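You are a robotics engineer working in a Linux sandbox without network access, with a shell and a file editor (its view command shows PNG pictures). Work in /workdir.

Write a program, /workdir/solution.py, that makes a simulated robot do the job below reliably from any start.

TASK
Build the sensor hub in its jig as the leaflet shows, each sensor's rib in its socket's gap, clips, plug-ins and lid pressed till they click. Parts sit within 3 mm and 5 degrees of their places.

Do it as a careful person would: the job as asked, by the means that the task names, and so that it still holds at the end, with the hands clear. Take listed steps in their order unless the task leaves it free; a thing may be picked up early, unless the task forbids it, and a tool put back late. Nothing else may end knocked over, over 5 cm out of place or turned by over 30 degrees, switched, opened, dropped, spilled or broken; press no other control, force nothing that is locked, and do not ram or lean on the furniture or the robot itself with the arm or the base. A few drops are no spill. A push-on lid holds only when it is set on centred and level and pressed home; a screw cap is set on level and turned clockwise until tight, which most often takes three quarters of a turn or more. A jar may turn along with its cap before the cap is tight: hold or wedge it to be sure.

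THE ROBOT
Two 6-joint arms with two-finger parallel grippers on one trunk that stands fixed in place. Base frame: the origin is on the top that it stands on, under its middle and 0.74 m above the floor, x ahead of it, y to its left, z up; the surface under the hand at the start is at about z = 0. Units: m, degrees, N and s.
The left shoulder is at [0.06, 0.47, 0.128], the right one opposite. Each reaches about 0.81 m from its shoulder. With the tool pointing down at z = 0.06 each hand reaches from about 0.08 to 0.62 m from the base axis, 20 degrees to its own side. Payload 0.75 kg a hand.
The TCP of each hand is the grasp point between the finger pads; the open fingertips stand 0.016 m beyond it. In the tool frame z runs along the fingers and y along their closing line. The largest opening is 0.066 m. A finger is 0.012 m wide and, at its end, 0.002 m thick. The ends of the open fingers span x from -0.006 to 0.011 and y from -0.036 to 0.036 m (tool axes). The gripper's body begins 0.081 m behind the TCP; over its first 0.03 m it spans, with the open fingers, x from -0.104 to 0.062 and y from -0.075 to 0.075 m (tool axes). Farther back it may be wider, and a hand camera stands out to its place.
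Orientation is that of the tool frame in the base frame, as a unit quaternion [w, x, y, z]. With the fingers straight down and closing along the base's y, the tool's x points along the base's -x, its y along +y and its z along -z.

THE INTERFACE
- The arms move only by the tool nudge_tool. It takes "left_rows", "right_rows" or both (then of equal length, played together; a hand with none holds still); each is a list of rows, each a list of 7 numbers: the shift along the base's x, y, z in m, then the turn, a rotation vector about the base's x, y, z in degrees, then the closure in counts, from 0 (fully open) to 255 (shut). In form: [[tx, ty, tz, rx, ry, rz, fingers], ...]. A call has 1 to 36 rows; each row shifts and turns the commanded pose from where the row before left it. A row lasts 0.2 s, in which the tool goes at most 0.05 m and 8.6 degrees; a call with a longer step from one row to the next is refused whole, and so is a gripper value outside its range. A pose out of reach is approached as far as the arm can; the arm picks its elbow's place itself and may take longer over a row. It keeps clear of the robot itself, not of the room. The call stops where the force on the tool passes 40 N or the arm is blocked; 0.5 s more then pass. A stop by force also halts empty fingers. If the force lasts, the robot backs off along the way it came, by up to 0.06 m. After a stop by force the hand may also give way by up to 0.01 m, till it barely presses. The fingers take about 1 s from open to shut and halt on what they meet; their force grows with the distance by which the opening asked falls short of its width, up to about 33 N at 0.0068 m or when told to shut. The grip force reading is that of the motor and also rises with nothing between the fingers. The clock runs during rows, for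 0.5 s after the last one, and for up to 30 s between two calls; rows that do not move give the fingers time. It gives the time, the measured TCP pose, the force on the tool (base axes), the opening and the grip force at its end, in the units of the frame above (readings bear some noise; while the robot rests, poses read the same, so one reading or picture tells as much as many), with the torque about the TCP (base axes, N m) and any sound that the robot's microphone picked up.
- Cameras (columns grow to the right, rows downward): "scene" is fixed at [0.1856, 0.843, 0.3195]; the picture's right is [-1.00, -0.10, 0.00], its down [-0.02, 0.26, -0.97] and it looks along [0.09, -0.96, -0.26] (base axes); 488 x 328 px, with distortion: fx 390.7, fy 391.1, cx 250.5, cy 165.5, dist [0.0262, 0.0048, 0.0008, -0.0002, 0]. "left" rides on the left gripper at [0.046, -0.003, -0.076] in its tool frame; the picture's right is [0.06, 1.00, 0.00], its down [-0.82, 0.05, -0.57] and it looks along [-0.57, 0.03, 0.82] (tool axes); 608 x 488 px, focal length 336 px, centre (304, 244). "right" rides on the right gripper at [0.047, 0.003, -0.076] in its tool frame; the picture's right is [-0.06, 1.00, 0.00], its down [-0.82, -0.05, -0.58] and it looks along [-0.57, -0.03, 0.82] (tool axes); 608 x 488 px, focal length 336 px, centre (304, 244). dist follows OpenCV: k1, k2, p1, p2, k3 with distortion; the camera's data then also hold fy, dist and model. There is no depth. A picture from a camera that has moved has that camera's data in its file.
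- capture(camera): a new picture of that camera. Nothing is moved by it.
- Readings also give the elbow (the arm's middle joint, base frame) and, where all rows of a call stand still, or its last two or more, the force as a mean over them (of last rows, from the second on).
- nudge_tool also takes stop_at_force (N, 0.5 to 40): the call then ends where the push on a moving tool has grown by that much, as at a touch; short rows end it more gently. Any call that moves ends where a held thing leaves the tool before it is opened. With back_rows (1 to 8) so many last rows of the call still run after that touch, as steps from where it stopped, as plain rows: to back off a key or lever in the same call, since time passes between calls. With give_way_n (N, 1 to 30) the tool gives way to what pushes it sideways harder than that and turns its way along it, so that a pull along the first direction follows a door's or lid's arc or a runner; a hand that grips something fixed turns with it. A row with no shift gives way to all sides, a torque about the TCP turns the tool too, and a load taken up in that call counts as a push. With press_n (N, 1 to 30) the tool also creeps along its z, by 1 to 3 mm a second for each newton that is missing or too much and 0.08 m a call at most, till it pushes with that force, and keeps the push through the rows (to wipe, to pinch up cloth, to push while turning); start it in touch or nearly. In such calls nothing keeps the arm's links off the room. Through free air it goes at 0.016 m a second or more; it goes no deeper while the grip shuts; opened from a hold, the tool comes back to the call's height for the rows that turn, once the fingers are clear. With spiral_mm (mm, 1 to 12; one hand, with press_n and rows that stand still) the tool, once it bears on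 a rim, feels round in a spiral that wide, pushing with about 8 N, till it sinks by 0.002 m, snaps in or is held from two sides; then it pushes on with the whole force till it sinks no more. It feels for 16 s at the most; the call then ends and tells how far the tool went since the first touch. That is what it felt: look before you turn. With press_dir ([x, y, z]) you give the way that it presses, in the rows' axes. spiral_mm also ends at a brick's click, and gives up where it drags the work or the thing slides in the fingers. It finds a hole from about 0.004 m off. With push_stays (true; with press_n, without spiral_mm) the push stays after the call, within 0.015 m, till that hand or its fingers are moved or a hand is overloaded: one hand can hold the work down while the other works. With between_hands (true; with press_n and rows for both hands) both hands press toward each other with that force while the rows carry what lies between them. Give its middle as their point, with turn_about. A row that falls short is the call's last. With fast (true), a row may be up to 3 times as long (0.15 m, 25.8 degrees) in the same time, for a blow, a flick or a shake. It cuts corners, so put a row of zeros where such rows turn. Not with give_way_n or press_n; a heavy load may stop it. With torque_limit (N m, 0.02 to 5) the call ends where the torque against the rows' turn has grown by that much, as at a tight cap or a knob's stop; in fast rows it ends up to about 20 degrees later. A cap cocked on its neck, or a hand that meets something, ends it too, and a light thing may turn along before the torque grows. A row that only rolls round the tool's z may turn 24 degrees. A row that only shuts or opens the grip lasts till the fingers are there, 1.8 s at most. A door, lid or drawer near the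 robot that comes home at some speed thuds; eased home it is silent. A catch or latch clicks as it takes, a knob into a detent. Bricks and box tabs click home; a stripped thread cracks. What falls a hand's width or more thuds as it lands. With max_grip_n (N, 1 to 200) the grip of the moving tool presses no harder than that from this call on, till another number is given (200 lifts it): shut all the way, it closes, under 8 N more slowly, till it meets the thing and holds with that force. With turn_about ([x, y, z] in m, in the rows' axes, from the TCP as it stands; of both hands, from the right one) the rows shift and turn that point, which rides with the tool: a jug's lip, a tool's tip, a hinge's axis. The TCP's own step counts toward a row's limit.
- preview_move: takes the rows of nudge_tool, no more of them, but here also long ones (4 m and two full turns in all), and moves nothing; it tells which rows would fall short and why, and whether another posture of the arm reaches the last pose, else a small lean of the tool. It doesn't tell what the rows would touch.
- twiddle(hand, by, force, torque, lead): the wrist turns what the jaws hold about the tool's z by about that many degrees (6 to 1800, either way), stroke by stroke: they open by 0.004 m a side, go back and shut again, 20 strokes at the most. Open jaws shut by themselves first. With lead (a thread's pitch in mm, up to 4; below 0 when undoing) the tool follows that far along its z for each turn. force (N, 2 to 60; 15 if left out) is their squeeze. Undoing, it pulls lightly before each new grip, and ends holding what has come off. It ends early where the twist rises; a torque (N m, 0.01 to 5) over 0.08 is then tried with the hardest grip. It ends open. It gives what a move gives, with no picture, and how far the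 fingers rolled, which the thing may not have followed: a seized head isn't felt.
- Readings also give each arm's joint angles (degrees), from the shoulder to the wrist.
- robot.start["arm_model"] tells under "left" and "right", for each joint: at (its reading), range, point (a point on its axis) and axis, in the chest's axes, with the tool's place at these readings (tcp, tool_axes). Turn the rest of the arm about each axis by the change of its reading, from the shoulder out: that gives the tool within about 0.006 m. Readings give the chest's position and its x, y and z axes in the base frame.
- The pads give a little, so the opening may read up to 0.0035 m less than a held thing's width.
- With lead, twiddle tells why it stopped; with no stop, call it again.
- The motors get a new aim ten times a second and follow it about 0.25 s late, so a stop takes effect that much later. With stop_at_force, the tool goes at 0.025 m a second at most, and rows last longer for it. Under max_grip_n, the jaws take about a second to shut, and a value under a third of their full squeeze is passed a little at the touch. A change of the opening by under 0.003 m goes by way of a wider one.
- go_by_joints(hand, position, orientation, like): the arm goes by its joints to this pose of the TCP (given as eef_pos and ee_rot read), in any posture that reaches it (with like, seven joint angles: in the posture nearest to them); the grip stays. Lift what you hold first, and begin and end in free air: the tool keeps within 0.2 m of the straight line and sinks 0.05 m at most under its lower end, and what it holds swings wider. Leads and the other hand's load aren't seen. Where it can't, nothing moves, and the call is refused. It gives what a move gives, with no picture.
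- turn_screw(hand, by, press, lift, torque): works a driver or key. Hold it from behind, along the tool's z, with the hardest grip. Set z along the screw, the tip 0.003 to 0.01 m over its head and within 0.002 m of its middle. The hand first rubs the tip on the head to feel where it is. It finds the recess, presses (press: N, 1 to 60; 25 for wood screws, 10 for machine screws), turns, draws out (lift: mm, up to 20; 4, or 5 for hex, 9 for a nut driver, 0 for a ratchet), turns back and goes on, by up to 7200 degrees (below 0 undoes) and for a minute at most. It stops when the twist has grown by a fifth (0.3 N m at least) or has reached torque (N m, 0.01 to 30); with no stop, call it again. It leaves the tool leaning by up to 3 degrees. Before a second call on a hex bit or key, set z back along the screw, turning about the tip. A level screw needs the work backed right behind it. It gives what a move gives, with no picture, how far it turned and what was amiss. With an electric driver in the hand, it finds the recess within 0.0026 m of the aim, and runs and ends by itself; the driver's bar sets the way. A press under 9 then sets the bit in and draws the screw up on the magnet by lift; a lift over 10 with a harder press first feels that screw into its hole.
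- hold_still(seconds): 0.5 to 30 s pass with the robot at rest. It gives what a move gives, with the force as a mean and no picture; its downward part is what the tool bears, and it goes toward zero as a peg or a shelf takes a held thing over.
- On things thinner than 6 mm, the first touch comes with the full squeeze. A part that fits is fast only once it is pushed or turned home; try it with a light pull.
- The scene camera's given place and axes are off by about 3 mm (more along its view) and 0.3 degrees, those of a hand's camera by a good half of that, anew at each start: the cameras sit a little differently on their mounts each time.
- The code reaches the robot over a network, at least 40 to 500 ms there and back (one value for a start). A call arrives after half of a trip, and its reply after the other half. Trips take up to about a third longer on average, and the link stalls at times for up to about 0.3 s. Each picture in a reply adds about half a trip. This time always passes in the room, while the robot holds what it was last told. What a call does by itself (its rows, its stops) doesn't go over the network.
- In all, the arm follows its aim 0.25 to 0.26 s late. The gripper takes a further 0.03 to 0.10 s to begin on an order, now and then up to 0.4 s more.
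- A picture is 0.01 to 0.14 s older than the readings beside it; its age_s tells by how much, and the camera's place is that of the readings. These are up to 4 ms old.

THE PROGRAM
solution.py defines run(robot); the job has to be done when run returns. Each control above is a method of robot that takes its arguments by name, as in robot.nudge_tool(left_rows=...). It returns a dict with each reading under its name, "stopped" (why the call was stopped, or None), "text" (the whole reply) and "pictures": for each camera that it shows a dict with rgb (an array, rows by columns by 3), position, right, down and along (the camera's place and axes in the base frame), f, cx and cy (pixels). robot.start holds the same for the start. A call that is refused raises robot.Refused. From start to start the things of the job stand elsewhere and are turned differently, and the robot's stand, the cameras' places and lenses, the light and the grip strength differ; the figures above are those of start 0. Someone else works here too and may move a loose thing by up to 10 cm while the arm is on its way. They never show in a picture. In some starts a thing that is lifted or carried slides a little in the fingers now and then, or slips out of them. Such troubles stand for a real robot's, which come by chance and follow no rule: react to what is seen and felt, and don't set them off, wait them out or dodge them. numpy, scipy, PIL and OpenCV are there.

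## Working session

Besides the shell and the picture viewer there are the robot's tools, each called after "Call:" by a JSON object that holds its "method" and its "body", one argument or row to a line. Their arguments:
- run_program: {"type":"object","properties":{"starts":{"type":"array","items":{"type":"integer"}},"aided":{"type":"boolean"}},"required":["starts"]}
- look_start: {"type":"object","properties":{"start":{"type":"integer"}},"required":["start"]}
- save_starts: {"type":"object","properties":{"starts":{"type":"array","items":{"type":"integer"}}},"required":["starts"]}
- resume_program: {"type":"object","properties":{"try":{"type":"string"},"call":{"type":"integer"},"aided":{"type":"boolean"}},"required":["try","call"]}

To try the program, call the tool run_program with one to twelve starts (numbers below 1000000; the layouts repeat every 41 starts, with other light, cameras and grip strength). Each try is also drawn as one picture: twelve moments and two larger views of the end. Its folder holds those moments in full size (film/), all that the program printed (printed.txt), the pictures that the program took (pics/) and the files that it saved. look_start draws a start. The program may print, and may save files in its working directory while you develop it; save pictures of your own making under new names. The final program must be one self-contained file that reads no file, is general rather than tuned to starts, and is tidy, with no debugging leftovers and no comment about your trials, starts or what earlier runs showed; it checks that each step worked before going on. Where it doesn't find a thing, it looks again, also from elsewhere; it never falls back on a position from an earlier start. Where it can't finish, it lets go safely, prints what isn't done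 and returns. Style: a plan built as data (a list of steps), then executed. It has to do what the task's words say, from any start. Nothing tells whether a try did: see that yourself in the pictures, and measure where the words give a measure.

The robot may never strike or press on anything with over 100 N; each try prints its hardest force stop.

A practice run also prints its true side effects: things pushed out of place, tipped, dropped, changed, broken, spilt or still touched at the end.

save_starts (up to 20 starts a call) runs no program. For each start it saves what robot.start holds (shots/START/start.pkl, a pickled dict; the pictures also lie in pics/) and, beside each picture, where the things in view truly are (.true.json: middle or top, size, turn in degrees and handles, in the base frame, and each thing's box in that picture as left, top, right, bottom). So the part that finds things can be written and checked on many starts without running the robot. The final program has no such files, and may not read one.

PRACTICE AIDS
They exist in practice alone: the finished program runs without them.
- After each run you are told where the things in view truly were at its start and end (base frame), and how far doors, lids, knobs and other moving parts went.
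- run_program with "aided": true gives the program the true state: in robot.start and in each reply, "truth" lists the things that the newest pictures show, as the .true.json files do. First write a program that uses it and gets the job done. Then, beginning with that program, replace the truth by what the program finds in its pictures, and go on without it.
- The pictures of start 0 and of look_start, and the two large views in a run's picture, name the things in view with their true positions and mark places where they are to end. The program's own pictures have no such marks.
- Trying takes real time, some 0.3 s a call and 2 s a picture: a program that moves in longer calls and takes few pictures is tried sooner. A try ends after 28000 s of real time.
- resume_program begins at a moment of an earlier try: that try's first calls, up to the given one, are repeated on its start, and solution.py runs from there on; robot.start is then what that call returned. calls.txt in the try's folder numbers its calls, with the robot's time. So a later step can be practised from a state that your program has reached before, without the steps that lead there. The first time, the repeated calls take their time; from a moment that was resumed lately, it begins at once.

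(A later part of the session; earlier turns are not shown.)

```bash
cd /workdir && wc -l src/*.py dev/*.py && ls runs | tail -20
```

```text
   126 src/00_head.py
   139 src/10_solids.py
   145 src/20_models.py
   212 src/30_view.py
   254 src/40_arm.py
    37 src/50_bench.py
    84 src/55_calibrate.py
   217 src/60_find.py
   155 src/65_grasps.py
   183 src/70_cell.py
   282 src/80_skills.py
    32 src/90_plan.py
    22 dev/ba_board.py
    38 dev/ba_finger.py
    24 dev/ba_jig.py
    30 dev/ba_jig2.py
    43 dev/ba_parts.py
    28 dev/base0.py
    77 dev/base1.py
    32 dev/brief.py
     5 dev/build.py
    43 dev/devlog.py
   478 dev/e.py
    12 dev/ed.py
    20 dev/exp_rebase.py
     8 dev/fits.py
    12 dev/hand.py
    15 dev/hyst.py
    28 dev/kin.py
    23 dev/kinfit.py
    19 dev/kinfit2.py
    25 dev/layouts.py
  1888 dev/lib.py
    12 dev/mont.py
  1888 dev/offlib.py
     5 dev/pics.py
    10 dev/plot.py
    26 dev/refine.py
    40 dev/rough.py
    21 dev/sheet.py
    24 dev/stiff.py
     4 dev/stub.py
     6 dev/t.py
    11 dev/t1.py
     8 dev/t2.py
    86 dev/tools.py
  6877 total
012_start50
012_start9
013_start9
014_start19
014_start2
014_start3
014_start35
014_start38
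014_start41
015_start38
016_start101
016_start105
016_start109
016_start110
016_start111
016_start83
016_start84
016_start85
016_start87
016_start91
```

```bash
cd /workdir && cat src/00_head.py src/10_solids.py src/20_models.py
```

```text
"""Builds the sensor hub in its jig.

The leaflet's steps are held in PLAN.  Every part is found in the hand cameras' pictures by
fitting a solid model to its edges, is carried by whichever arm and grasp suit both its present
and its final pose (by way of a free spot on the bench where none does), is lined up by eye,
pushed home and checked before the next step begins.
"""
import functools
import itertools
import re
from collections import namedtuple

import cv2
import numpy as np
from scipy.spatial.distance import cdist
from scipy.spatial.transform import Rotation

cv2.setNumThreads(1)

MM = 1e-3
DEG = np.pi / 180
UP = np.array([0.0, 0.0, 1.0])
DOWNWARD = np.diag([-1.0, 1.0, -1.0])
from devlog import trace, trace_move, trace_view, trace_fit, trace_preview, checkpoint, restore  #dev


# ---------------------------------------------------------------------------- geometry

def rot_x(a):
    c, s = np.cos(a), np.sin(a)
    return np.array([[1.0, 0, 0], [0, c, -s], [0, s, c]])


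def rot_y(a):
    c, s = np.cos(a), np.sin(a)
    return np.array([[c, 0, s], [0, 1.0, 0], [-s, 0, c]])


def rot_z(a):
    c, s = np.cos(a), np.sin(a)
    return np.array([[c, -s, 0], [s, c, 0], [0, 0, 1.0]])


def from_rotvec(v):
    return cv2.Rodrigues(np.asarray(v, float))[0]


def to_rotvec(R):
    return Rotation.from_matrix(R).as_rotvec()


def frame(p=(0, 0, 0), R=None):
    T = np.eye(4)
    T[:3, 3] = p
    if R is not None:
        T[:3, :3] = R
    return T


def inverse(T):
    return frame(-T[:3, :3].T @ T[:3, 3], T[:3, :3].T)


def carry(T, points):
    return np.asarray(points) @ T[:3, :3].T + T[:3, 3]


def shifted(T, by):
    return frame(T[:3, 3] + by, T[:3, :3])


def raised(T, by):
    return shifted(T, by * UP)


def nudged(T, twist):
    """T shifted by twist[:3] and turned about its own origin by twist[3:], both in outer axes."""
    return frame(T[:3, 3] + twist[:3], from_rotvec(twist[3:]) @ T[:3, :3])


def turned(T, angle, about=None):
    """T turned about the upright through a point, by default its own origin."""
    about = T[:3, 3] if about is None else about
    return frame(about, rot_z(angle)) @ frame(-about) @ T


def twist_between(A, B):
    """The twist that nudges A onto B."""
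    return np.r_[B[:3, 3] - A[:3, 3], to_rotvec(B[:3, :3] @ A[:3, :3].T)]


def angle_between(A, B):
    return np.arccos(np.clip(((A[:3, :3] * B[:3, :3]).sum() - 1) / 2, -1, 1))


def lever(r):
    """The matrix that turns a twist about a point into the same twist about that point plus r."""
    M = np.eye(6)
    M[:3, 3:] = np.cross(r, np.eye(3))
    return M


def norm(v):
    return np.linalg.norm(v, axis=-1)


def unit(v):
    v = np.asarray(v, float)
    return v / np.maximum(norm(v), 1e-12)[..., None]


def wrap(a):
    return (a + np.pi) % (2 * np.pi) - np.pi


def heading(v):
    return np.arctan2(v[1], v[0])


def tilt_of(T):
    return np.arccos(np.clip(T[2, 2], -1, 1))


def spread(xy, z, tilt, yaw):
    """Standard deviations of a twist, given in mm and degrees."""
    return np.array([xy * MM, xy * MM, z * MM, tilt * DEG, tilt * DEG, yaw * DEG])
# ---------------------------------------------------------------------------- solid models

PAINT = {
    'bench': (0.60, 0.71, 0.80), 'white': (0.92, 0.92, 0.90), 'black': (0.14, 0.14, 0.15),
    'alloy': (0.80, 0.80, 0.80), 'grey': (0.62, 0.63, 0.64), 'brass': (0.62, 0.50, 0.22),
    'pcb': (0.16, 0.36, 0.25), 'gold': (0.85, 0.75, 0.42), 'beige': (0.78, 0.74, 0.64),
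    'green': (0.22, 0.58, 0.30), 'blue': (0.18, 0.33, 0.68), 'yellow': (0.92, 0.70, 0.15),
    'red': (0.78, 0.17, 0.15), 'maroon': (0.32, 0.10, 0.13), 'brown': (0.42, 0.27, 0.18),
    'lid': (0.78, 0.79, 0.78), 'dark': (0.30, 0.30, 0.31), 'floor': (0.53, 0.54, 0.55),
    'tray': (0.33, 0.33, 0.35), 'amber': (0.90, 0.68, 0.15),
}

Solid = namedtuple('Solid', 'corners normals offsets edges paint')


def prism(low, high, z0, z1, paint, rounded=False):
    """A convex solid between two anticlockwise outlines, all in mm.

    An edge is (corner, corner, face, face, whether it shows only on the outline).
    """
    n = len(low)
    corners = np.r_[np.c_[low, np.full(n, z0)], np.c_[high, np.full(n, z1)]] * MM
    sides = unit(np.cross(np.roll(corners[:n], -1, 0) - corners[:n], corners[n:] - corners[:n]))
    normals = np.r_[sides, [-UP, UP]]
    offsets = np.r_[(sides * corners[:n]).sum(1), -z0 * MM, z1 * MM]
    edges = []
    for i in range(n):
        j = (i + 1) % n
        edges += [(i, j, i, n, 0), (n + i, n + j, i, n + 1, 0), (j, n + j, i, j, rounded)]
    return Solid(corners, normals, offsets, np.array(edges, int), paint)


def box(xs, ys, zs, paint):
    (x0, x1), (y0, y1) = sorted(xs), sorted(ys)
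    outline = [(x0, y0), (x1, y0), (x1, y1), (x0, y1)]
    return prism(outline, outline, *zs, paint)


def slab(centre, size, zs, paint):
    (x, y), (a, b) = centre, np.array(size) / 2
    return box((x - a, x + a), (y - b, y + b), zs, paint)


def disc(centre, radius, zs, paint, top_radius=None, sides=16):
    a = np.arange(sides) * 2 * np.pi / sides
    ring = np.c_[np.cos(a), np.sin(a)] * (1 + (np.pi / sides) ** 2 / 3)
    return prism(centre + radius * ring, centre + (top_radius or radius) * ring, *zs, paint, True)


def walls(centre, size, thick, zs, paint, gap=None):
    """Four walls round a rectangle; the front one may have a gap between two x offsets."""
    (x, y), (a, b) = centre, np.array(size) / 2
    front = [(-a, gap[0]), (gap[1], a)] if gap else [(-a, a)]
    return ([box((x + u, x + v), (y - b, y - b + thick), zs, paint) for u, v in front]
            + [box((x - a, x + a), (y + b - thick, y + b), zs, paint)]
            + [box((x + s * a, x + s * (a - thick)), (y - b + thick, y + b - thick), zs, paint) for s in (-1, 1)])


def placed(solids, T):
    out = []
    for s in solids:
        normals = s.normals @ T[:3, :3].T
        out.append(s._replace(corners=carry(T, s.corners), normals=normals, offsets=s.offsets + normals @ T[:3, 3]))
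    return out


Outline = namedtuple('Outline', 'points tangents faces edge along')


class Shape:
    """A union of convex solids that can be ray-traced and tells which of its edges show."""

    def __init__(self, solids, creases=True):
        self.solids, self.creases = solids, creases
        self.offsets = np.concatenate([s.offsets for s in solids])
        self.first = np.cumsum([0] + [len(s.normals) for s in solids])
        self.normals = np.concatenate([s.normals for s in solids] + [[UP]])
        self.paints = np.array([s.paint for s in solids for _ in s.normals] + ['bench'])
        self.colours = np.log([PAINT[p] for p in self.paints])
        self.ends = np.concatenate([s.corners[s.edges[:, :2]] for s in solids])
        self.sides = np.concatenate([s.edges[:, 2:4] + k for s, k in zip(solids, self.first)])
        self.rounded = np.concatenate([s.edges[:, 4] for s in solids]) > 0
        self.middles = np.array([s.corners.mean(0) for s in solids])
        self.radii = np.array([norm(s.corners - m).max() for s, m in zip(solids, self.middles)])
        self.corners = np.concatenate([s.corners for s in solids])
        self.low, self.high = self.corners.min(0), self.corners.max(0)
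        self.middle = (self.low + self.high) / 2
        self.radius = norm(self.corners - self.middle).max()
        self.probes = self.along_edges(np.arange(len(self.ends)), norm(self.ends[:, 1] - self.ends[:, 0]), 80)[0]

    def along_edges(self, edges, lengths, count):
        """That many points spread evenly over these edges: the points, their edges and how far along they lie."""
        total = np.cumsum(lengths)
        marks = (np.arange(count) + 0.5) * lengths.sum() / max(count, 1)
        k = np.searchsorted(total, marks)
        along = 0.1 + 0.8 * (total[k] - marks) / lengths[k]
        a, b = self.ends[edges[k], 0], self.ends[edges[k], 1]
        return a + along[:, None] * (b - a), edges[k], along

    def trace(self, eye, rays):
        """Distance to, and index of, the first face on each unit ray (inf and -1 for none)."""
        depth, face = np.full(len(rays), np.inf), np.full(len(rays), -1)
        to = self.middles - eye
        near = (to @ rays.T) ** 2 >= ((to * to).sum(1) - self.radii ** 2)[:, None]
        for k in np.flatnonzero(near.any(1)):
            s, i = self.solids[k], np.flatnonzero(near[k])
            slope = s.normals @ rays[i].T + 1e-15
            t = (s.offsets - s.normals @ eye)[:, None] / slope
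            entries = np.where(slope < 0, t, -np.inf)
            enter = entries.max(0)
            hit = (enter < np.where(slope > 0, t, np.inf).min(0)) & (enter < depth[i]) & (enter > 0)
            depth[i[hit]] = enter[hit]
            face[i[hit]] = entries[:, hit].argmax(0) + self.first[k]
        return depth, face

    def outline(self, eye, pitch, aside):
        """Points on the edges seen from eye, an angle of pitch apart, with the faces either side."""
        a, b = self.ends[:, 0], self.ends[:, 1]
        front = np.einsum('ijk,ik->ij', self.normals[self.sides], eye - a) > 0
        shown = np.flatnonzero(np.where(self.rounded, front[:, 0] ^ front[:, 1], front.any(1)))
        length = norm(unit(a[shown] - eye) - unit(b[shown] - eye)) / pitch
        points, edge, along = self.along_edges(shown, length, int(length.sum()))
        tangents, rays = unit(b - a)[edge], unit(points - eye)
        across = unit(np.cross(rays, tangents)) * aside
        depth, face = self.trace(eye, np.r_[rays, unit(rays - across), unit(rays + across)])
        n = len(points)
        faces = face[n:].reshape(2, n).T
        alike = ((self.paints[faces[:, 0]] == self.paints[faces[:, 1]])
                 & ((self.normals[faces[:, 0]] * self.normals[faces[:, 1]]).sum(1) > (0.6 if self.creases else -2)))
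        keep = (depth[:n] > norm(points - eye) - 0.3 * MM) & ~alike
        return Outline(points[keep], tangents[keep], faces[keep], edge[keep], along[keep])

    def shades(self, up):
        """Log colour of each face under light from above; the last is the background's."""
        return self.colours + np.log(0.68 + 0.32 * np.r_[self.normals[:-1] @ up, 1])[:, None]

    def distance(self, points):
        """About how far outside the shape each point lies."""
        return np.maximum.reduceat(self.normals[:-1] @ points.T - self.offsets[:, None], self.first[:-1]).min(0)
# ---------------------------------------------------------------------------- the kit
# Sizes in mm.  Each model stands on z = 0, with x along the hub's length and y toward its back.

STUDS = [(-56, -36), (-56, 36), (46, -36), (56, 36)]
RELAY_SOCKETS = [(-30, 32), (30, 32)]
SENSOR_SOCKETS = [(-39, 0), (-13, 0), (13, 0), (39, 0)]
FUSE_SOCKET, BLOCK_SOCKET, HEATSINK = (18, -32), (-20, -32), (0, 32)
CORNERS = list(itertools.product((-1, 1), repeat=2))
LEDGE, FLOOR, SPACER_HEIGHT, BOARD_THICKNESS, TRAY_FLOOR = 12.8, 14.0, 13.1, 1.6, 4.0


def jig_solids():
    """The jig with the hub's base in it."""
    solids = [slab((0, 0), (221, 157.2), (0, 8), 'alloy'), slab((0, 0), (160, 102), (8, FLOOR), 'floor')]
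    solids += walls((0, 0), (170, 112), 5, (8, LEDGE), 'grey') + walls((0, 0), (162.6, 104.6), 3.55, (10, 20.4), 'grey')
    for a, b in CORNERS:
        solids += [box((a * 85.1, a * 95.7), (b * 35.4, b * 66.7), (8, 11.45), 'black'),
                   box((a * 60.5, a * 85.1), (b * 56.2, b * 66.7), (8, 11.45), 'black'),
                   disc((a * 103.8, b * 71.85), 4.3, (8, 8.3), 'dark')]
    for stud in STUDS:
        solids += [disc(stud, 2, (FLOOR, 34.3), 'brass', sides=12), disc(stud, 2, (34.3, 38), 'brass', 0.9, 12)]
    return solids


def board_solids():
    top = BOARD_THICKNESS
    solids = [slab((0, 0), (133.3, 91.8), (0, top), 'pcb'), slab(HEATSINK, (22, 16), (top, 4), 'grey')]
    solids += [slab((x, HEATSINK[1]), (1.9, 16), (4, 23.6), 'grey') for x in np.linspace(-10.05, 10.05, 6)]
    for stud in STUDS:
        solids += [disc(stud, 5.56, (1, top + 0.02), 'gold'), disc(stud, 3.4, (1, top + 0.04), 'dark')]
    solids += walls(FUSE_SOCKET, (20.9, 8), 1.5, (top, 8.1), 'black')
    solids += walls(BLOCK_SOCKET, (30.1, 19.1), 2.3, (top, 7.5), 'green')
    for socket in SENSOR_SOCKETS:
        solids += walls(socket, (25.2, 15.2), 2.3, (top, 5.2), 'beige', (2.25, 6.84))
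    for socket in RELAY_SOCKETS:
        solids += walls(socket, (25.1, 20.1), 2.3, (top, 7.5), 'black')
    return solids


def spacer_solids():
    return [disc((0, 0), 6.45, (0, SPACER_HEIGHT), 'white'), disc((0, 0), 3.45, (-0.03, SPACER_HEIGHT + 0.03), 'floor')]


def clip_solids():
    return [disc((0, 0), 6.33, (0, 12.7), 'yellow'), disc((0, 0), 6.33, (12.7, 14.7), 'amber', 5.25),
            disc((0, 0), 5.25, (12.7, 14.72), 'yellow'), disc((0, 0), 2.5, (-0.03, 1), 'dark')]


def relay_solids():
    return [slab((0, 0), (19.8, 15), (0, 24), 'blue'), slab((0, 0), (12.6, 8.5), (23, 24.05), 'white')]


def fuse_solids():
    return ([slab((0, 0), (18.4, 3.7), (6.7, 16.7), 'red'), slab((0, 0), (19, 4.8), (16.7, 19), 'red')]
            + [slab((x, 0), (5.3, 1.5), (0, 6.7), 'alloy') for x in (-4.7, 4.7)])


def block_solids():
    solids = [slab((0, 0), (25, 14.1), (0, 18), 'green')]
    for x in (-8.7, -2.9, 2.9, 8.7):
        solids += [disc((x, 0), 2, (17, 19.2), 'dark', sides=10), slab((x, -7.05), (3.8, 0.1), (9.8, 15.1), 'black')]
    return solids


def sensor_solids():
    return [slab((0, 0), (20, 10), (0, 12.5), 'white'), box((3, 6.1), (-4, -7.65), (0, 9.8), 'white'),
            box((-9.5, -0.5), (-0.3, 0.3), (12.5, 30.5), 'brown'), box((-8.9, -0.9), (-1.5, 1.8), (30.5, 36.4), 'black')]


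def lid_solids():
    return ([slab((0, 0), (170, 112), (0, 46), 'lid'), slab((0, 0), (111, 34), (46, 64.2), 'maroon')]
            + [slab((k * 10.2, y), (3.1, 15), (45, 46.05), 'dark') for k in range(-4, 5) for y in (-36, 36)])


def tray_solids():
    return (walls((0, 0), (230, 140), 5.5, (0, 7.5), 'black') + walls((0, 0), (225.5, 135.5), 1, (7.5, 10), 'black')
            + [slab((0, 0), (224, 134), (0, TRAY_FLOOR), 'tray')])


def leaflet_solids():
    return [prism([(-212, -96), (212, -96), (212, 96), (-212, 96)], [(-212, 52), (212, 52), (212, 60), (-212, 60)],
                  0, 265, 'lid')]


def foot_solids():
    """An arm's foot."""
    return [disc((0, 0), 108, (0, 2), 'black'), disc((0, 0), 70, (0, 130), 'black')]


def mast_solids():
    return ([disc((0, 0), 52, (0, 55), 'black'), disc((-5, 0), 48, (55, 120), 'black', 32)]
            + placed([disc((0, 0), 22, (0, 400), 'black')], frame((0, 0, 0.06), rot_y(-0.3))))


# turns: in how many turns about its upright it is the same.  rests: the ways in which it may lie, in degrees about x and y.
Kind = namedtuple('Kind', 'solids count turns rests', defaults=[1, 1, []])
KINDS = {
    'jig': Kind(jig_solids), 'mast': Kind(mast_solids), 'leaflet': Kind(leaflet_solids), 'foot': Kind(foot_solids),
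    'tray': Kind(tray_solids, 2, 2), 'board': Kind(board_solids), 'lid': Kind(lid_solids, 1, 2),
    'spacer': Kind(spacer_solids, 4, 12, [(0, 0), (90, 0)]),
    'clip': Kind(clip_solids, 4, 12, [(0, 0), (90, 0), (180, 0)]),
    'relay': Kind(relay_solids, 2, 2, [(0, 0), (90, 0), (0, 90), (180, 0)]),
    'fuse': Kind(fuse_solids, 1, 2, [(88, 0), (120, 0), (60, 0), (25, 0), (0, 0), (0, 90), (180, 0)]),
    'block': Kind(block_solids, 1, 1, [(0, 0), (90, 0), (-90, 0), (0, 90), (0, -90), (180, 0)]),
    'sensor': Kind(sensor_solids, 4, 1, [(0, 0), (90, -10), (-90, 0), (0, 90), (0, -90)]),
}
SHAPES = {name: Shape(kind.solids(), creases=name != 'tray') for name, kind in KINDS.items()}
SMALL = [name for name, kind in KINDS.items() if kind.rests]

# Each finger is a wedge: rows of z, lowest x, highest x, inner y and outer y (tool axes, y from its pad).
FINGER = np.array([(-35, -19.5, 19.6, 4.7, 20), (16.5, -1.8, 8.1, 0, 1.9)])
FINGERTIP = np.array([3.1, 0, 16.5]) * MM
HAND_BODY = [((-24, 24), (-75, 75), (-105, -55)), ((40, 62), (-10, 10), (-95, -70)), ((-108, -20), (-22, 22), (-140, -85))]
WIDEST = 0.066


def finger_solids(opening):
    def outline(row, side):
        _, x0, x1, y0, y1 = row
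        return [(x, side * (y + opening / 2 / MM)) for x, y in [(x0, y0), (x1, y0), (x1, y1), (x0, y1)][::side]]
    return [prism(outline(FINGER[0], side), outline(FINGER[1], side), *FINGER[:, 0], 'black') for side in (-1, 1)]


def knuckle_solids(opening):
    return [box((-22, 25), side * (opening / 2 / MM + np.array([6, 60])), (-66, -40), 'black') for side in (-1, 1)]


def hand_points():
    """Points on the shut hand, how each moves along y with the opening, and the room that each needs."""
    points = []
    for z in (16.5, 14, 11, 7, 2, -4, -11, -19, -28, -40):
        x0, x1, y0, y1 = FINGER[1, 1:] + (FINGER[0, 1:] - FINGER[1, 1:]) * (16.5 - z) / 51.5
        for x, y in itertools.product(np.linspace(x0, x1, 5), np.linspace(y0, y1, 2 if z > 5 else 3)):
            points += [(x, side * y, z, side / 2, 0.06 * (16.5 - z)) for side in (-1, 1)]
    for x, y, side in itertools.product((-22, 0, 25), (6, 22, 38), (-1, 1)):
        points.append((x, side * y, -42, side / 2, 5))
    for spans in HAND_BODY:
        grid = itertools.product(*(np.linspace(a, b, 2 + (b - a) // 25) for a, b in spans))
        points += [(*point, 0, 8) for point in grid]
    points += [(0, 0, z, 0, 50) for z in (-130, -165, -200)]
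    points = np.array(points)
    return points[:, :3] * MM, np.outer(points[:, 3], (0, 1, 0)), points[:, 4] * MM


HAND_POINTS, HAND_SLIDES, HAND_ROOM = hand_points()
```

```bash
cd /workdir && cat src/30_view.py src/40_arm.py
```

```text
# ---------------------------------------------------------------------------- pictures

# Rows: brightness, red against blue, green against magenta.  Hue counts for more, as shadows spare it.
TONES = np.array([[1 / 3, 1 / 3, 1 / 3], [0.9, 0, -0.9], [-0.5, 1, -0.5]], np.float32)
BENCH_TONE = TONES @ np.log(PAINT['bench'])
SHADOW_REACH = 0.14     # this near to its camera, the hand's shadow may turn a weak contrast round


def camera_pose(picture):
    u, _, v = np.linalg.svd(np.c_[picture['right'], picture['down'], picture['along']])
    return frame(picture['position'], u @ v)


class View:
    """A hand camera's picture, taken at the joint angles q, with the best known pose of that camera."""

    def __init__(self, picture, arm, q, opening):
        self.picture, self.arm, self.q, self.opening = picture, arm, q, opening
        self.rgb = picture['rgb']
        self.f = picture['f']
        self.centre = np.array([picture['cx'], picture['cy']]) - 0.5
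        self.refresh()

    def refresh(self):
        """Takes over what is now known of the arm; clear marks the pixels that no finger hides."""
        self.tool = self.arm.pose_at(self.q)
        self.pose = self.tool @ self.arm.mount
        hidden = np.ones(self.rgb.shape[:2], np.uint8)
        hidden[1:-1, 1:-1] = 0
        for solid in finger_solids(self.opening) + knuckle_solids(self.opening):
            pixels = self.project(carry(self.tool, solid.corners))
            cv2.fillConvexPoly(hidden, cv2.convexHull(np.round(pixels).astype(np.int32)), 1)
        self.clear = 1 - cv2.dilate(hidden, np.ones((5, 5), np.uint8))

    @property
    @functools.lru_cache(10)
    def smooth(self):
        return cv2.GaussianBlur(self.rgb.astype(np.float32), (0, 0), 0.7) + 8

    @property
    def eye(self):
        return self.pose[:3, 3]

    def project(self, points):
        local = (points - self.eye) @ self.pose[:3, :3]
        return self.f * local[..., :2] / np.maximum(local[..., 2:], 0.012) + self.centre

    def rays(self, pixels):
        flat = (np.asarray(pixels, float) - self.centre) / self.f
        return unit(np.concatenate([flat, np.ones_like(flat[..., :1])], -1)) @ self.pose[:3, :3].T

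    def on_level(self, pixels, z):
        rays = self.rays(pixels)
        return self.eye + rays * (z - self.eye[2]) / np.minimum(rays[..., 2:], -1e-3)

    def shows(self, pixels):
        h, w = self.clear.shape
        u, v = np.clip(np.round(pixels), 0, (w - 1, h - 1)).astype(int).T
        return self.clear[v, u].T > 0

    def tones(self, blur):
        return cv2.transform(cv2.log(cv2.GaussianBlur(self.smooth, (0, 0), blur)), TONES)

    def share(self, shape, T):
        """How much of the shape lies in the clear part of the picture."""
        return self.shows(self.project(carry(T, shape.probes))).mean()


def cast_rays(things, eye, rays):
    """How far each ray runs till it meets one of the things, and the tone and the normal's rise there."""
    depth = np.full(len(rays), np.inf)
    tone, rise = np.tile(BENCH_TONE, (len(rays), 1)), np.ones(len(rays))
    for thing in things:
        shape, T = thing.shape, thing.pose
        to = carry(T, shape.middle) - eye
        near = np.flatnonzero((rays @ to) ** 2 >= to @ to - shape.radius ** 2)
        if len(near):
            d, face = shape.trace(carry(inverse(T), eye), rays[near] @ T[:3, :3])
            nearer = d < depth[near]
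            hit, face = near[nearer], face[nearer]
            depth[hit], tone[hit], rise[hit] = d[nearer], shape.shades(T[2, :3])[face] @ TONES.T, shape.normals[face] @ T[2, :3]
    return depth, tone, rise


def sample(image, pixels):
    """The image at an n x m array of pixel positions."""
    return cv2.remap(image, np.ascontiguousarray(pixels, np.float32), None, cv2.INTER_LINEAR,
                     borderMode=cv2.BORDER_REPLICATE)


class Edges:
    """The edges that a shape at about the pose T shows in one view."""

    def __init__(self, view, shape, T, pitch, scene=(), whole=False):
        self.view = view
        outline = shape.outline(carry(inverse(T), view.eye), pitch / view.f, 1.3 / view.f)
        points = carry(T, outline.points)
        rays = unit(points - view.eye)
        keep = view.shows(view.project(points)) | whole
        keep[keep] = cast_rays(scene, view.eye, rays[keep])[0] > norm(points[keep] - view.eye) - 1.5 * MM
        self.outline = Outline(*(column[keep] for column in outline))
        self.across = unit(np.cross(rays[keep], self.outline.tangents @ T[:3, :3].T))
        self.sides = (shape.shades(T[2, :3]) @ TONES.T)[self.outline.faces]
        point, side = np.nonzero(self.outline.faces < 0)
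        beside = unit(rays[keep][point] + (2 * side[:, None] - 1) * self.across[point] * 1.3 / view.f)
        self.sides[point, side] = cast_rays(scene, view.eye, beside)[1]
        step = self.sides[:, 1] - self.sides[:, 0]
        self.contrast = unit(step)
        self.shadowed = (norm(step) < 0.7) & (norm(points[keep] - view.eye) < SHADOW_REACH)

    def __len__(self):
        return len(self.contrast)

    def project(self, T):
        """Pixels, and unit normals in the picture, of the edge points."""
        points = carry(T, self.outline.points)
        pixels = self.view.project(points)
        along = unit(self.view.project(points + 1e-4 * self.outline.tangents @ T[:3, :3].T) - pixels)
        return pixels, along[:, ::-1] * (-1, 1)

    def match(self, T, reach):
        """Finds the likeliest picture edge within reach pixels of each model edge point."""
        pixels, self.normals = self.project(T)
        steps = np.arange(-np.ceil(reach) - 2, np.ceil(reach) + 2.1)
        line = pixels[:, None] + steps[:, None] * self.normals[:, None]
        along = (self.normals[:, ::-1] * (1, -1))[:, None]
        profile = sum(sample(self.view.smooth, line + k * along) for k in (-1.5, 0, 1.5))
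        slope = ((profile[:, 2:] - profile[:, :-2]) / (2 * profile.mean(1, keepdims=True))) @ TONES.T
        agreed = np.einsum('ntc,nc->nt', slope, self.contrast)
        strength = 0.5 * (norm(slope) + np.where(self.shadowed[:, None], np.abs(agreed), agreed))
        before, here, after = strength[:, :-2], strength[:, 1:-1], strength[:, 2:]
        steps = steps[2:-2]
        merit = np.where((here > before) & (here >= after), np.sqrt(np.abs(here)), 0) * np.exp(-(steps / reach) ** 2)
        pick = np.arange(len(pixels)), merit.argmax(1)
        a, b, c = before[pick], here[pick], after[pick]
        offset = steps[pick[1]] + np.clip(0.5 * (a - c) / np.minimum(a - 2 * b + c, -1e-9), -0.5, 0.5)
        self.found = pixels + offset[:, None] * self.normals
        self.seen = self.view.shows(pixels) & self.view.shows(self.found)
        self.weight = np.clip((b - 0.008) / 0.03, 0, 1) * (merit[pick] > 0) * self.seen

    def misses(self, T):
        """Pixels from each model edge to its match, and their derivative by a twist of T."""
        R = self.view.pose[:3, :3]
        arms = self.outline.points @ T[:3, :3].T
        local = (arms + T[:3, 3] - self.view.eye) @ R
        flat = local[:, :2] / local[:, 2:]
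        miss = ((self.found - self.view.centre - self.view.f * flat) * self.normals).sum(1)
        push = np.c_[self.normals, -(self.normals * flat).sum(1)] @ R.T * (self.view.f / local[:, 2:])
        return miss, np.c_[push, np.cross(arms, push)]


class Fit(namedtuple('Fit', 'pose score count information')):
    """score is the share of the count of edge points that the pictures bear out."""

    @property
    def merit(self):
        return self.count * (self.score - 0.45)


def fit(views, shape, T, doubt, reaches=(6, 3, 2), pitch=4, prior=None, scene=(), axes=np.eye(3)):
    """Refines the pose T of a shape on the edges of the views; doubt is the prior's spread in the given axes."""
    prior = T if prior is None else prior
    stiffness = np.kron(np.eye(2), axes) / doubt ** 2 @ np.kron(np.eye(2), axes.T)
    information, score, count = np.zeros((6, 6)), 0.0, 0
    for reach in reaches:
        sets = [e for e in (Edges(view, shape, T, pitch, scene) for view in views) if len(e) > 5]
        if not sets:
            return Fit(T, 0.0, 0, np.zeros((6, 6)))
        for _ in range(2):
            for edges in sets:
                edges.match(T, reach)
            trust = np.concatenate([edges.weight for edges in sets])
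            for scale in (0.6, 0.4, 0.3):
                miss, slope = (np.concatenate(x) for x in zip(*(edges.misses(T) for edges in sets)))
                weight = trust / (1 + (miss / (scale * reach)) ** 2) ** 2
                information = (slope.T * weight) @ slope
                pull = slope.T @ (weight * miss) + stiffness @ twist_between(T, prior)
                T = nudged(T, np.linalg.solve(information + stiffness, pull))
        count = sum(edges.seen.sum() for edges in sets)
        score = (trust * np.exp(-0.5 * miss ** 2)).sum() / max(count, 1)
    return Fit(T, score, count, information)


def search(views, shape, guesses, radius, step, points=120, scene=(), plane=np.eye(3)[:2]):
    """Slides each guessed pose up to radius each way in a plane: (score, pose) for each, best first."""
    steps = np.arange(-round(radius / step), round(radius / step) + 1) * step
    shifts = np.stack(np.meshgrid(steps, steps), -1).reshape(-1, 2) @ plane
    agreed, seen = np.zeros((2, len(guesses), len(shifts)))
    for view in views:
        distance = norm(carry(guesses[0], shape.middle) - view.eye)
        blur = max(1.2, view.f * step / distance)
        tones = np.dstack([view.tones(0.6 * blur), view.clear])
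        R = view.pose[:3, :3]
        moves = (shifts @ R).astype(np.float32)
        for k, T in enumerate(guesses):
            edges = Edges(view, shape, T, max(2.0, 10 * view.f * shape.radius / distance / points), scene, whole=True)
            if not len(edges):
                continue
            some = slice(None, None, 1 + len(edges) // (2 * points))
            sides = []
            for side in (-0.7, 0.7):
                beside = carry(T, edges.outline.points[some]) + side * blur * distance / view.f * edges.across[some]
                local = ((beside - view.eye) @ R).astype(np.float32)[:, None] + moves
                flat = local[..., :2] / np.maximum(local[..., 2:], 0.01)
                sides.append(sample(tones, flat * view.f + view.centre.astype(np.float32)))
            clear = sides[0][..., 3] * sides[1][..., 3]
            match = ((sides[1] - sides[0])[..., :3] @ edges.contrast[some, :, None].astype(np.float32))[..., 0]
            match = np.where(edges.shadowed[some, None], np.maximum(match, -0.7 * match), match)
            agreed[k] += (clear * match / (np.abs(match) + 0.15)).mean(0)
            seen[k] += clear.mean(0)
    scores = agreed / (seen + 0.3)
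    return sorted(((s.max(), shifted(T, shifts[s.argmax()])) for s, T in zip(scores, guesses)), key=lambda r: -r[0])
# ---------------------------------------------------------------------------- arms

UPPER_ARM, FOREARM, HAND = 0.30594, 0.30, 0.1997
JOINT_ZEROS = np.array([0, 11.21, -11.18, 0, 0, 0]) * DEG
JOINT_RANGE = np.array([(-170, -60, 12, -150, 12, -168), (170, 79, 150, 150, 120, 168)]) * DEG
SLACK = np.array([0.16, 0.75, 0.26, 0.12, 0.04, 0.2]) * DEG   # how far a joint trails its aim, by friction
STIFFNESS = np.array([43.0, 265, 227, 78, 37, 10.4])            # N m per radian
SAG = 0.6 / STIFFNESS                                           # radians per N m of the arm's own weight

# How far the readings may be off: joint zeros, sag under weight, the tool's frame and the stand's.
ERROR_SPREAD = np.r_[np.full(6, 3 * DEG), np.full(6, 0.7 * DEG), spread(3, 3, 1, 1), spread(3, 3, 1, 1)]


class Setback(Exception):
    """Something didn't go as it should; the step is begun anew."""


class Impasse(Exception):
    """The job can't be finished."""


class Arm:
    """One arm with its gripper and camera.  Poses are best guesses of the truth; joint angles are as read."""

    def __init__(self, robot, side, sounds):
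        self.robot, self.side = robot, side
        self.shoulder = np.add(robot.start['arm_model'][side]['point'][1], robot.start['chest position'])
        self.inward = -np.sign(self.shoulder[1])
        self.signs = np.array([self.inward, 1, 1, self.inward, 1, self.inward])
        self.set_error(np.zeros(len(ERROR_SPREAD)))
        self.sounds = sounds
        self.read(robot.start)
        self.aim = self.q
        self.closure = 0.0
        self.held, self.hold = None, None      # the part in the fingers and its pose in the tool's frame
        self.given_mount = inverse(self.chain(self.q)[2]) @ camera_pose(robot.start['pictures'][side])
        self.mount = self.given_mount

    def set_error(self, error):
        self.error = error
        self.tool_error = nudged(np.eye(4), error[12:18])
        self.stand_error = nudged(frame(self.shoulder), error[18:]) @ frame(-self.shoulder)

    def listen(self, reply):
        """Notes each catch that is heard: True as it takes, False as it lets go."""
        heard = ' '.join(line for line in reply['text'].splitlines() if line.startswith('heard'))
        self.sounds += [sound != 'pop' for sound in re.findall('snap|click|pop', heard)]

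    def read(self, reply):
        """Takes in a reply.  The joint angles come rounded, so they are refined by the tool's pose."""
        self.reply = reply
        self.listen(reply)
        self.opening = reply[self.side + '_opening']
        self.force = np.array(reply[self.side + '_ft_force'])  #dev
        q = self.signs * np.delete(reply[self.side + '_joint angles'], 2) * DEG + JOINT_ZEROS
        tool = frame(reply[self.side + '_eef_pos'], Rotation.from_quat(np.roll(reply[self.side + '_ee_rot'], -1)).as_matrix())
        J, weight = self.jacobian(q), np.repeat([100, 0.3], 3)
        self.q = q + np.linalg.solve(J.T * weight @ J + np.eye(6), J.T * weight @ twist_between(self.chain(q)[2], tool))

    def chain(self, q):
        """A point on each joint's axis, those axes, and the tool's pose."""
        upper = rot_z(q[0]) @ rot_y(q[1])
        fore = upper @ rot_y(q[2]) @ rot_z(q[3])
        tool = fore @ rot_y(q[4]) @ rot_z(q[5])
        elbow = self.shoulder + UPPER_ARM * upper[:, 2]
        wrist = elbow + FOREARM * fore[:, 2]
        return (np.array([self.shoulder, self.shoulder, elbow, wrist, wrist, wrist]),
                np.array([UP, upper[:, 1], upper[:, 1], fore[:, 2], fore[:, 1], tool[:, 2]]),
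                frame(wrist + HAND * tool[:, 2], tool))

    def jacobian(self, q):
        pivots, axes, tool = self.chain(q)
        return np.r_[np.cross(axes, tool[:3, 3] - pivots).T, axes.T]

    def weight(self, q):
        """The torque of the arm's own weight about each joint."""
        pivots, axes, tool = self.chain(q)
        links = [(7.8, pivots[1:3].mean(0), 1), (7.4, pivots[2:4].mean(0), 2), (7.8, carry(tool, (-0.005, 0, -0.12)), 5)]
        levers = sum(newtons * (middle - pivots) * (np.arange(6) <= last)[:, None] for newtons, middle, last in links)
        return axes[:, 1] * levers[:, 0] - axes[:, 0] * levers[:, 1]

    def bend(self, q):
        return self.error[:6] + self.error[6:12] * self.weight(q)

    def pose_at(self, q):
        return self.stand_error @ self.chain(q + self.bend(q))[2] @ self.tool_error

    @property
    def pose(self):
        return self.pose_at(self.q)

    def error_slopes(self, q):
        """The tool's twist for each entry of the error."""
        J, T, zero = self.jacobian(q + self.bend(q)), self.pose_at(q), np.zeros((3, 3))
        return np.c_[J, J * self.weight(q), np.block([[T[:3, :3], zero], [zero, T[:3, :3]]]),
                     lever(T[:3, 3] - self.shoulder)]

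    def joints_for(self, T):
        """The joint angles for a tool pose, and whether they reach it; if not, they come near."""
        T = inverse(self.stand_error) @ T @ inverse(self.tool_error)
        wrist = T[:3, 3] - HAND * T[:3, 2] - self.shoulder
        elbow = np.arccos(np.clip((wrist @ wrist - UPPER_ARM ** 2 - FOREARM ** 2) / (2 * UPPER_ARM * FOREARM), -1, 1))
        stretched = elbow < JOINT_RANGE[0, 2]
        elbow = max(elbow, JOINT_RANGE[0, 2])
        lift = (np.arctan2(norm(wrist[:2]), wrist[2])
                - np.arctan2(FOREARM * np.sin(elbow), UPPER_ARM + FOREARM * np.cos(elbow)))
        M = (rot_z(heading(wrist)) @ rot_y(lift + elbow)).T @ T[:3, :3]
        true = np.array([heading(wrist), lift, elbow, heading(M[:, 2]), tilt_of(M), np.arctan2(M[2, 1], -M[2, 0])])
        q = true - self.bend(true - self.bend(true))
        q[5] = wrap(q[5])
        within = np.clip(q, *JOINT_RANGE)
        return within, not stretched and (within == q).all()

    def rows(self, aims, split=True):
        rows, poses = [], [self.chain(q - SAG * self.weight(q))[2] for q in [self.aim, *aims]]
        for step in map(twist_between, poses, poses[1:]):
            n = 1 + split * int(max(norm(step[:3]) / 0.045, norm(step[3:]) / (8.4 * DEG)))
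            rows += [np.r_[step[:3] / n, step[3:] / n / DEG, self.closure].tolist()] * n
        return rows

    def send(self, aims):
        """Leads the joints' aim through these angles; tells whether that ran to its end."""
        rows = self.rows(aims)
        self.aim = aims[-1]
        for first in range(0, len(rows), 36):
            self.read(self.robot.nudge_tool(**{self.side + '_rows': rows[first:first + 36]}))
            trace_move(self, rows)  #dev
            if self.reply['stopped']:
                self.aim = self.q
                return False
        return True

    def follow(self, path, rest=1):
        """Goes through these joint angles, leading each joint by its slack; gives where it should end."""
        aims, aim, last = [], self.aim, self.q
        for q in path:
            moving = np.abs(q - last) > 0.02 * DEG
            aim = np.where(moving, q + np.sign(q - last) * SLACK, aim)
            last = np.where(moving, q, last)
            aims.append(aim)
        if not self.send(aims + [aim] * rest):
            raise Setback(self.reply['stopped'])
        return last

    def glide(self, path, rest=1):
        """Follows a path in free air.  The motors scatter, so a small miss counts only partly as an error of the aim."""
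        end = self.follow(path, rest)
        self.aim = self.aim + self.q - end - 0.6 * np.clip(self.q - end, -0.25 * DEG, 0.25 * DEG)

    def allows(self, T, opening):
        """Whether the robot, which keeps clear of its own feet and mast, lets the hand come down to the pose T."""
        if norm((T[:3, 3] - self.shoulder)[:2]) > 0.28 and norm(T[:2, 3]) > 0.22:
            return True
        if abs(self.opening - opening) > 4 * MM:
            self.open_to(opening)
        path = self.swing(self.q, self.joints_for(raised(T, 0.15))[0])
        rows = self.rows(path[::-2][::-1] + [self.joints_for(T)[0] + SLACK * (0, 1, 1.5, 0, 0, 0)], split=False)
        text = self.robot.preview_move(**{self.side + '_rows': rows})['text']
        trace_preview(text, len(rows))  #dev
        short = re.search(r'fall short: ([^(]*)', text)
        return not short or str(len(rows)) not in re.findall(r'\d+', short[1])

    def line(self, A, B, step=0.012):
        """Joint angles along the straight way between two tool poses."""
        twist = twist_between(A, B)
        n = int(norm(twist[:3]) / step + norm(twist[3:]) / (6 * DEG)) + 1
        return [self.joints_for(nudged(A, twist * (k + 1) / n))[0] for k in range(n)]

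    def swing(self, start, end):
        """Joint angles between two postures, with the tool's height changing evenly."""
        A, B = self.pose_at(start), self.pose_at(end)
        n = int(max(norm(B[:3, 3] - A[:3, 3]) / 0.025, norm(end - start) / (8 * DEG))) + 1
        path = []
        for t in np.arange(1, n) / n:
            T = self.pose_at(start + t * (end - start))
            T[2, 3] = A[2, 3] + t * (B[2, 3] - A[2, 3])
            path.append(self.joints_for(T)[0])
        return path + [end]

    def miss(self, T, point=FINGERTIP):
        """How far a point of the tool is from where it would be at the pose T."""
        return carry(T, point) - carry(self.pose, point)

    def go(self, T, step=0.012):
        self.glide(self.line(self.pose, T, step))

    def inch(self, T, point, rows=2):
        """A short path to the pose T.  The heavy joints aren't stirred for a trifle: the wrist puts the point right."""
        step = self.joints_for(T)[0] - self.q
        trifle = np.where(step * (self.aim - self.q) < 0, 0.25, 0.08) * DEG
        idle = (np.abs(step) < trifle) & (np.arange(6) < 3)
        J = (lever(T[:3, :3] @ point) @ self.jacobian(self.q + self.bend(self.q)))[[0, 1, 5]]
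        step[3:] += np.linalg.solve(J[:, 3:], J[:, idle] @ step[idle])
        return np.linspace(self.q, self.q + step * ~idle, rows + 1)[1:]

    def home_in(self, T, within, point=FINGERTIP, tries=4):
        """Inches to the pose T till a point of the tool is that near to it sideways, and about as high."""
        for _ in range(tries):
            miss = self.miss(T, point)
            trace('   miss', miss / MM, twist_between(self.pose, T)[3:] / DEG)  #dev
            if norm(miss[:2]) < within and abs(miss[2]) < 2 * MM and angle_between(self.pose, T) < DEG:
                return
            self.glide(self.inch(T, point))

    def descent(self, T, point):
        """A slow way down to the pose T that makes good any sideways miss first."""
        drop = -self.miss(T, point)[2]
        return [self.inch(raised(T, above), point)[-1] for above in np.arange(0, max(drop - MM, MM), 2.5 * MM)[::-1]]

    def sink(self, T, point=FINGERTIP):
        """Comes down to the pose T through free air, in stages, as the first takes up the joints' slack."""
        for above in (4 * MM, 0, 0):
            if -self.miss(T, point)[2] > above + 0.7 * MM:
                self.glide(self.descent(raised(T, above), point))

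    def lower(self, T, point=FINGERTIP):
        """Comes down to the pose T, or as far as what it touches allows."""
        self.follow(self.descent(T, point))

    def bear(self, newtons, point=FINGERTIP):
        """Pushes down with about that force at a point of the tool, where it touches, by straining the joints' springs."""
        levers = -(lever(self.pose[:3, :3] @ point) @ self.jacobian(self.q + self.bend(self.q)))[2]
        aim = self.q + newtons * levers / STIFFNESS + SLACK * np.clip(levers / 0.1, -1, 1) * min(newtons, 1)
        return self.send([*np.linspace(self.aim, aim, 4)[1:], aim])

    def body(self, q, opening):
        """Points on the hand, the forearm and what is held, and the room that each of them needs."""
        T, pivots = self.pose_at(q), self.chain(q + self.bend(q))[0]
        load = carry(T @ self.hold, self.held.shape.probes) if self.held else np.empty((0, 3))
        return (np.r_[carry(T, HAND_POINTS + opening * HAND_SLIDES), np.linspace(*pivots[2:4], 6), load],
                np.r_[HAND_ROOM, np.full(6, 0.04), np.zeros(len(load))])

    def open_to(self, width):
        self.closure = float(np.clip(255 * (1 - width / WIDEST), 0, 255))
        self.send([self.aim] * 2)

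    def look(self):
        reply = self.robot.capture(camera=self.side)
        self.listen(reply)
        view = View(reply['pictures'][self.side], self, self.q, self.opening)
        trace_view(view, reply)  #dev
        return view

    def find_fingers(self, views):
        """Learns how the camera sits on the hand from the outline of the open fingers in these views."""
        still = np.percentile([view.rgb for view in views], 60, axis=0)
        view = View(dict(views[0].picture, rgb=still), self, self.q, WIDEST)
        view.pose = self.given_mount
        view.clear[:] = 0
        view.clear[100:300, 40:-40] = 1
        fingers = Shape(finger_solids(views[0].opening), creases=False)
        found = fit([view], fingers, np.eye(4), spread(1.6, 1.6, 0.2, 0.2), (20, 14, 8, 4, 2, 2), 3)
        trace('fingers', found.score, twist_between(np.eye(4), found.pose) / spread(1, 1, 1, 1))  #dev
        self.mount = inverse(found.pose) @ self.given_mount
```

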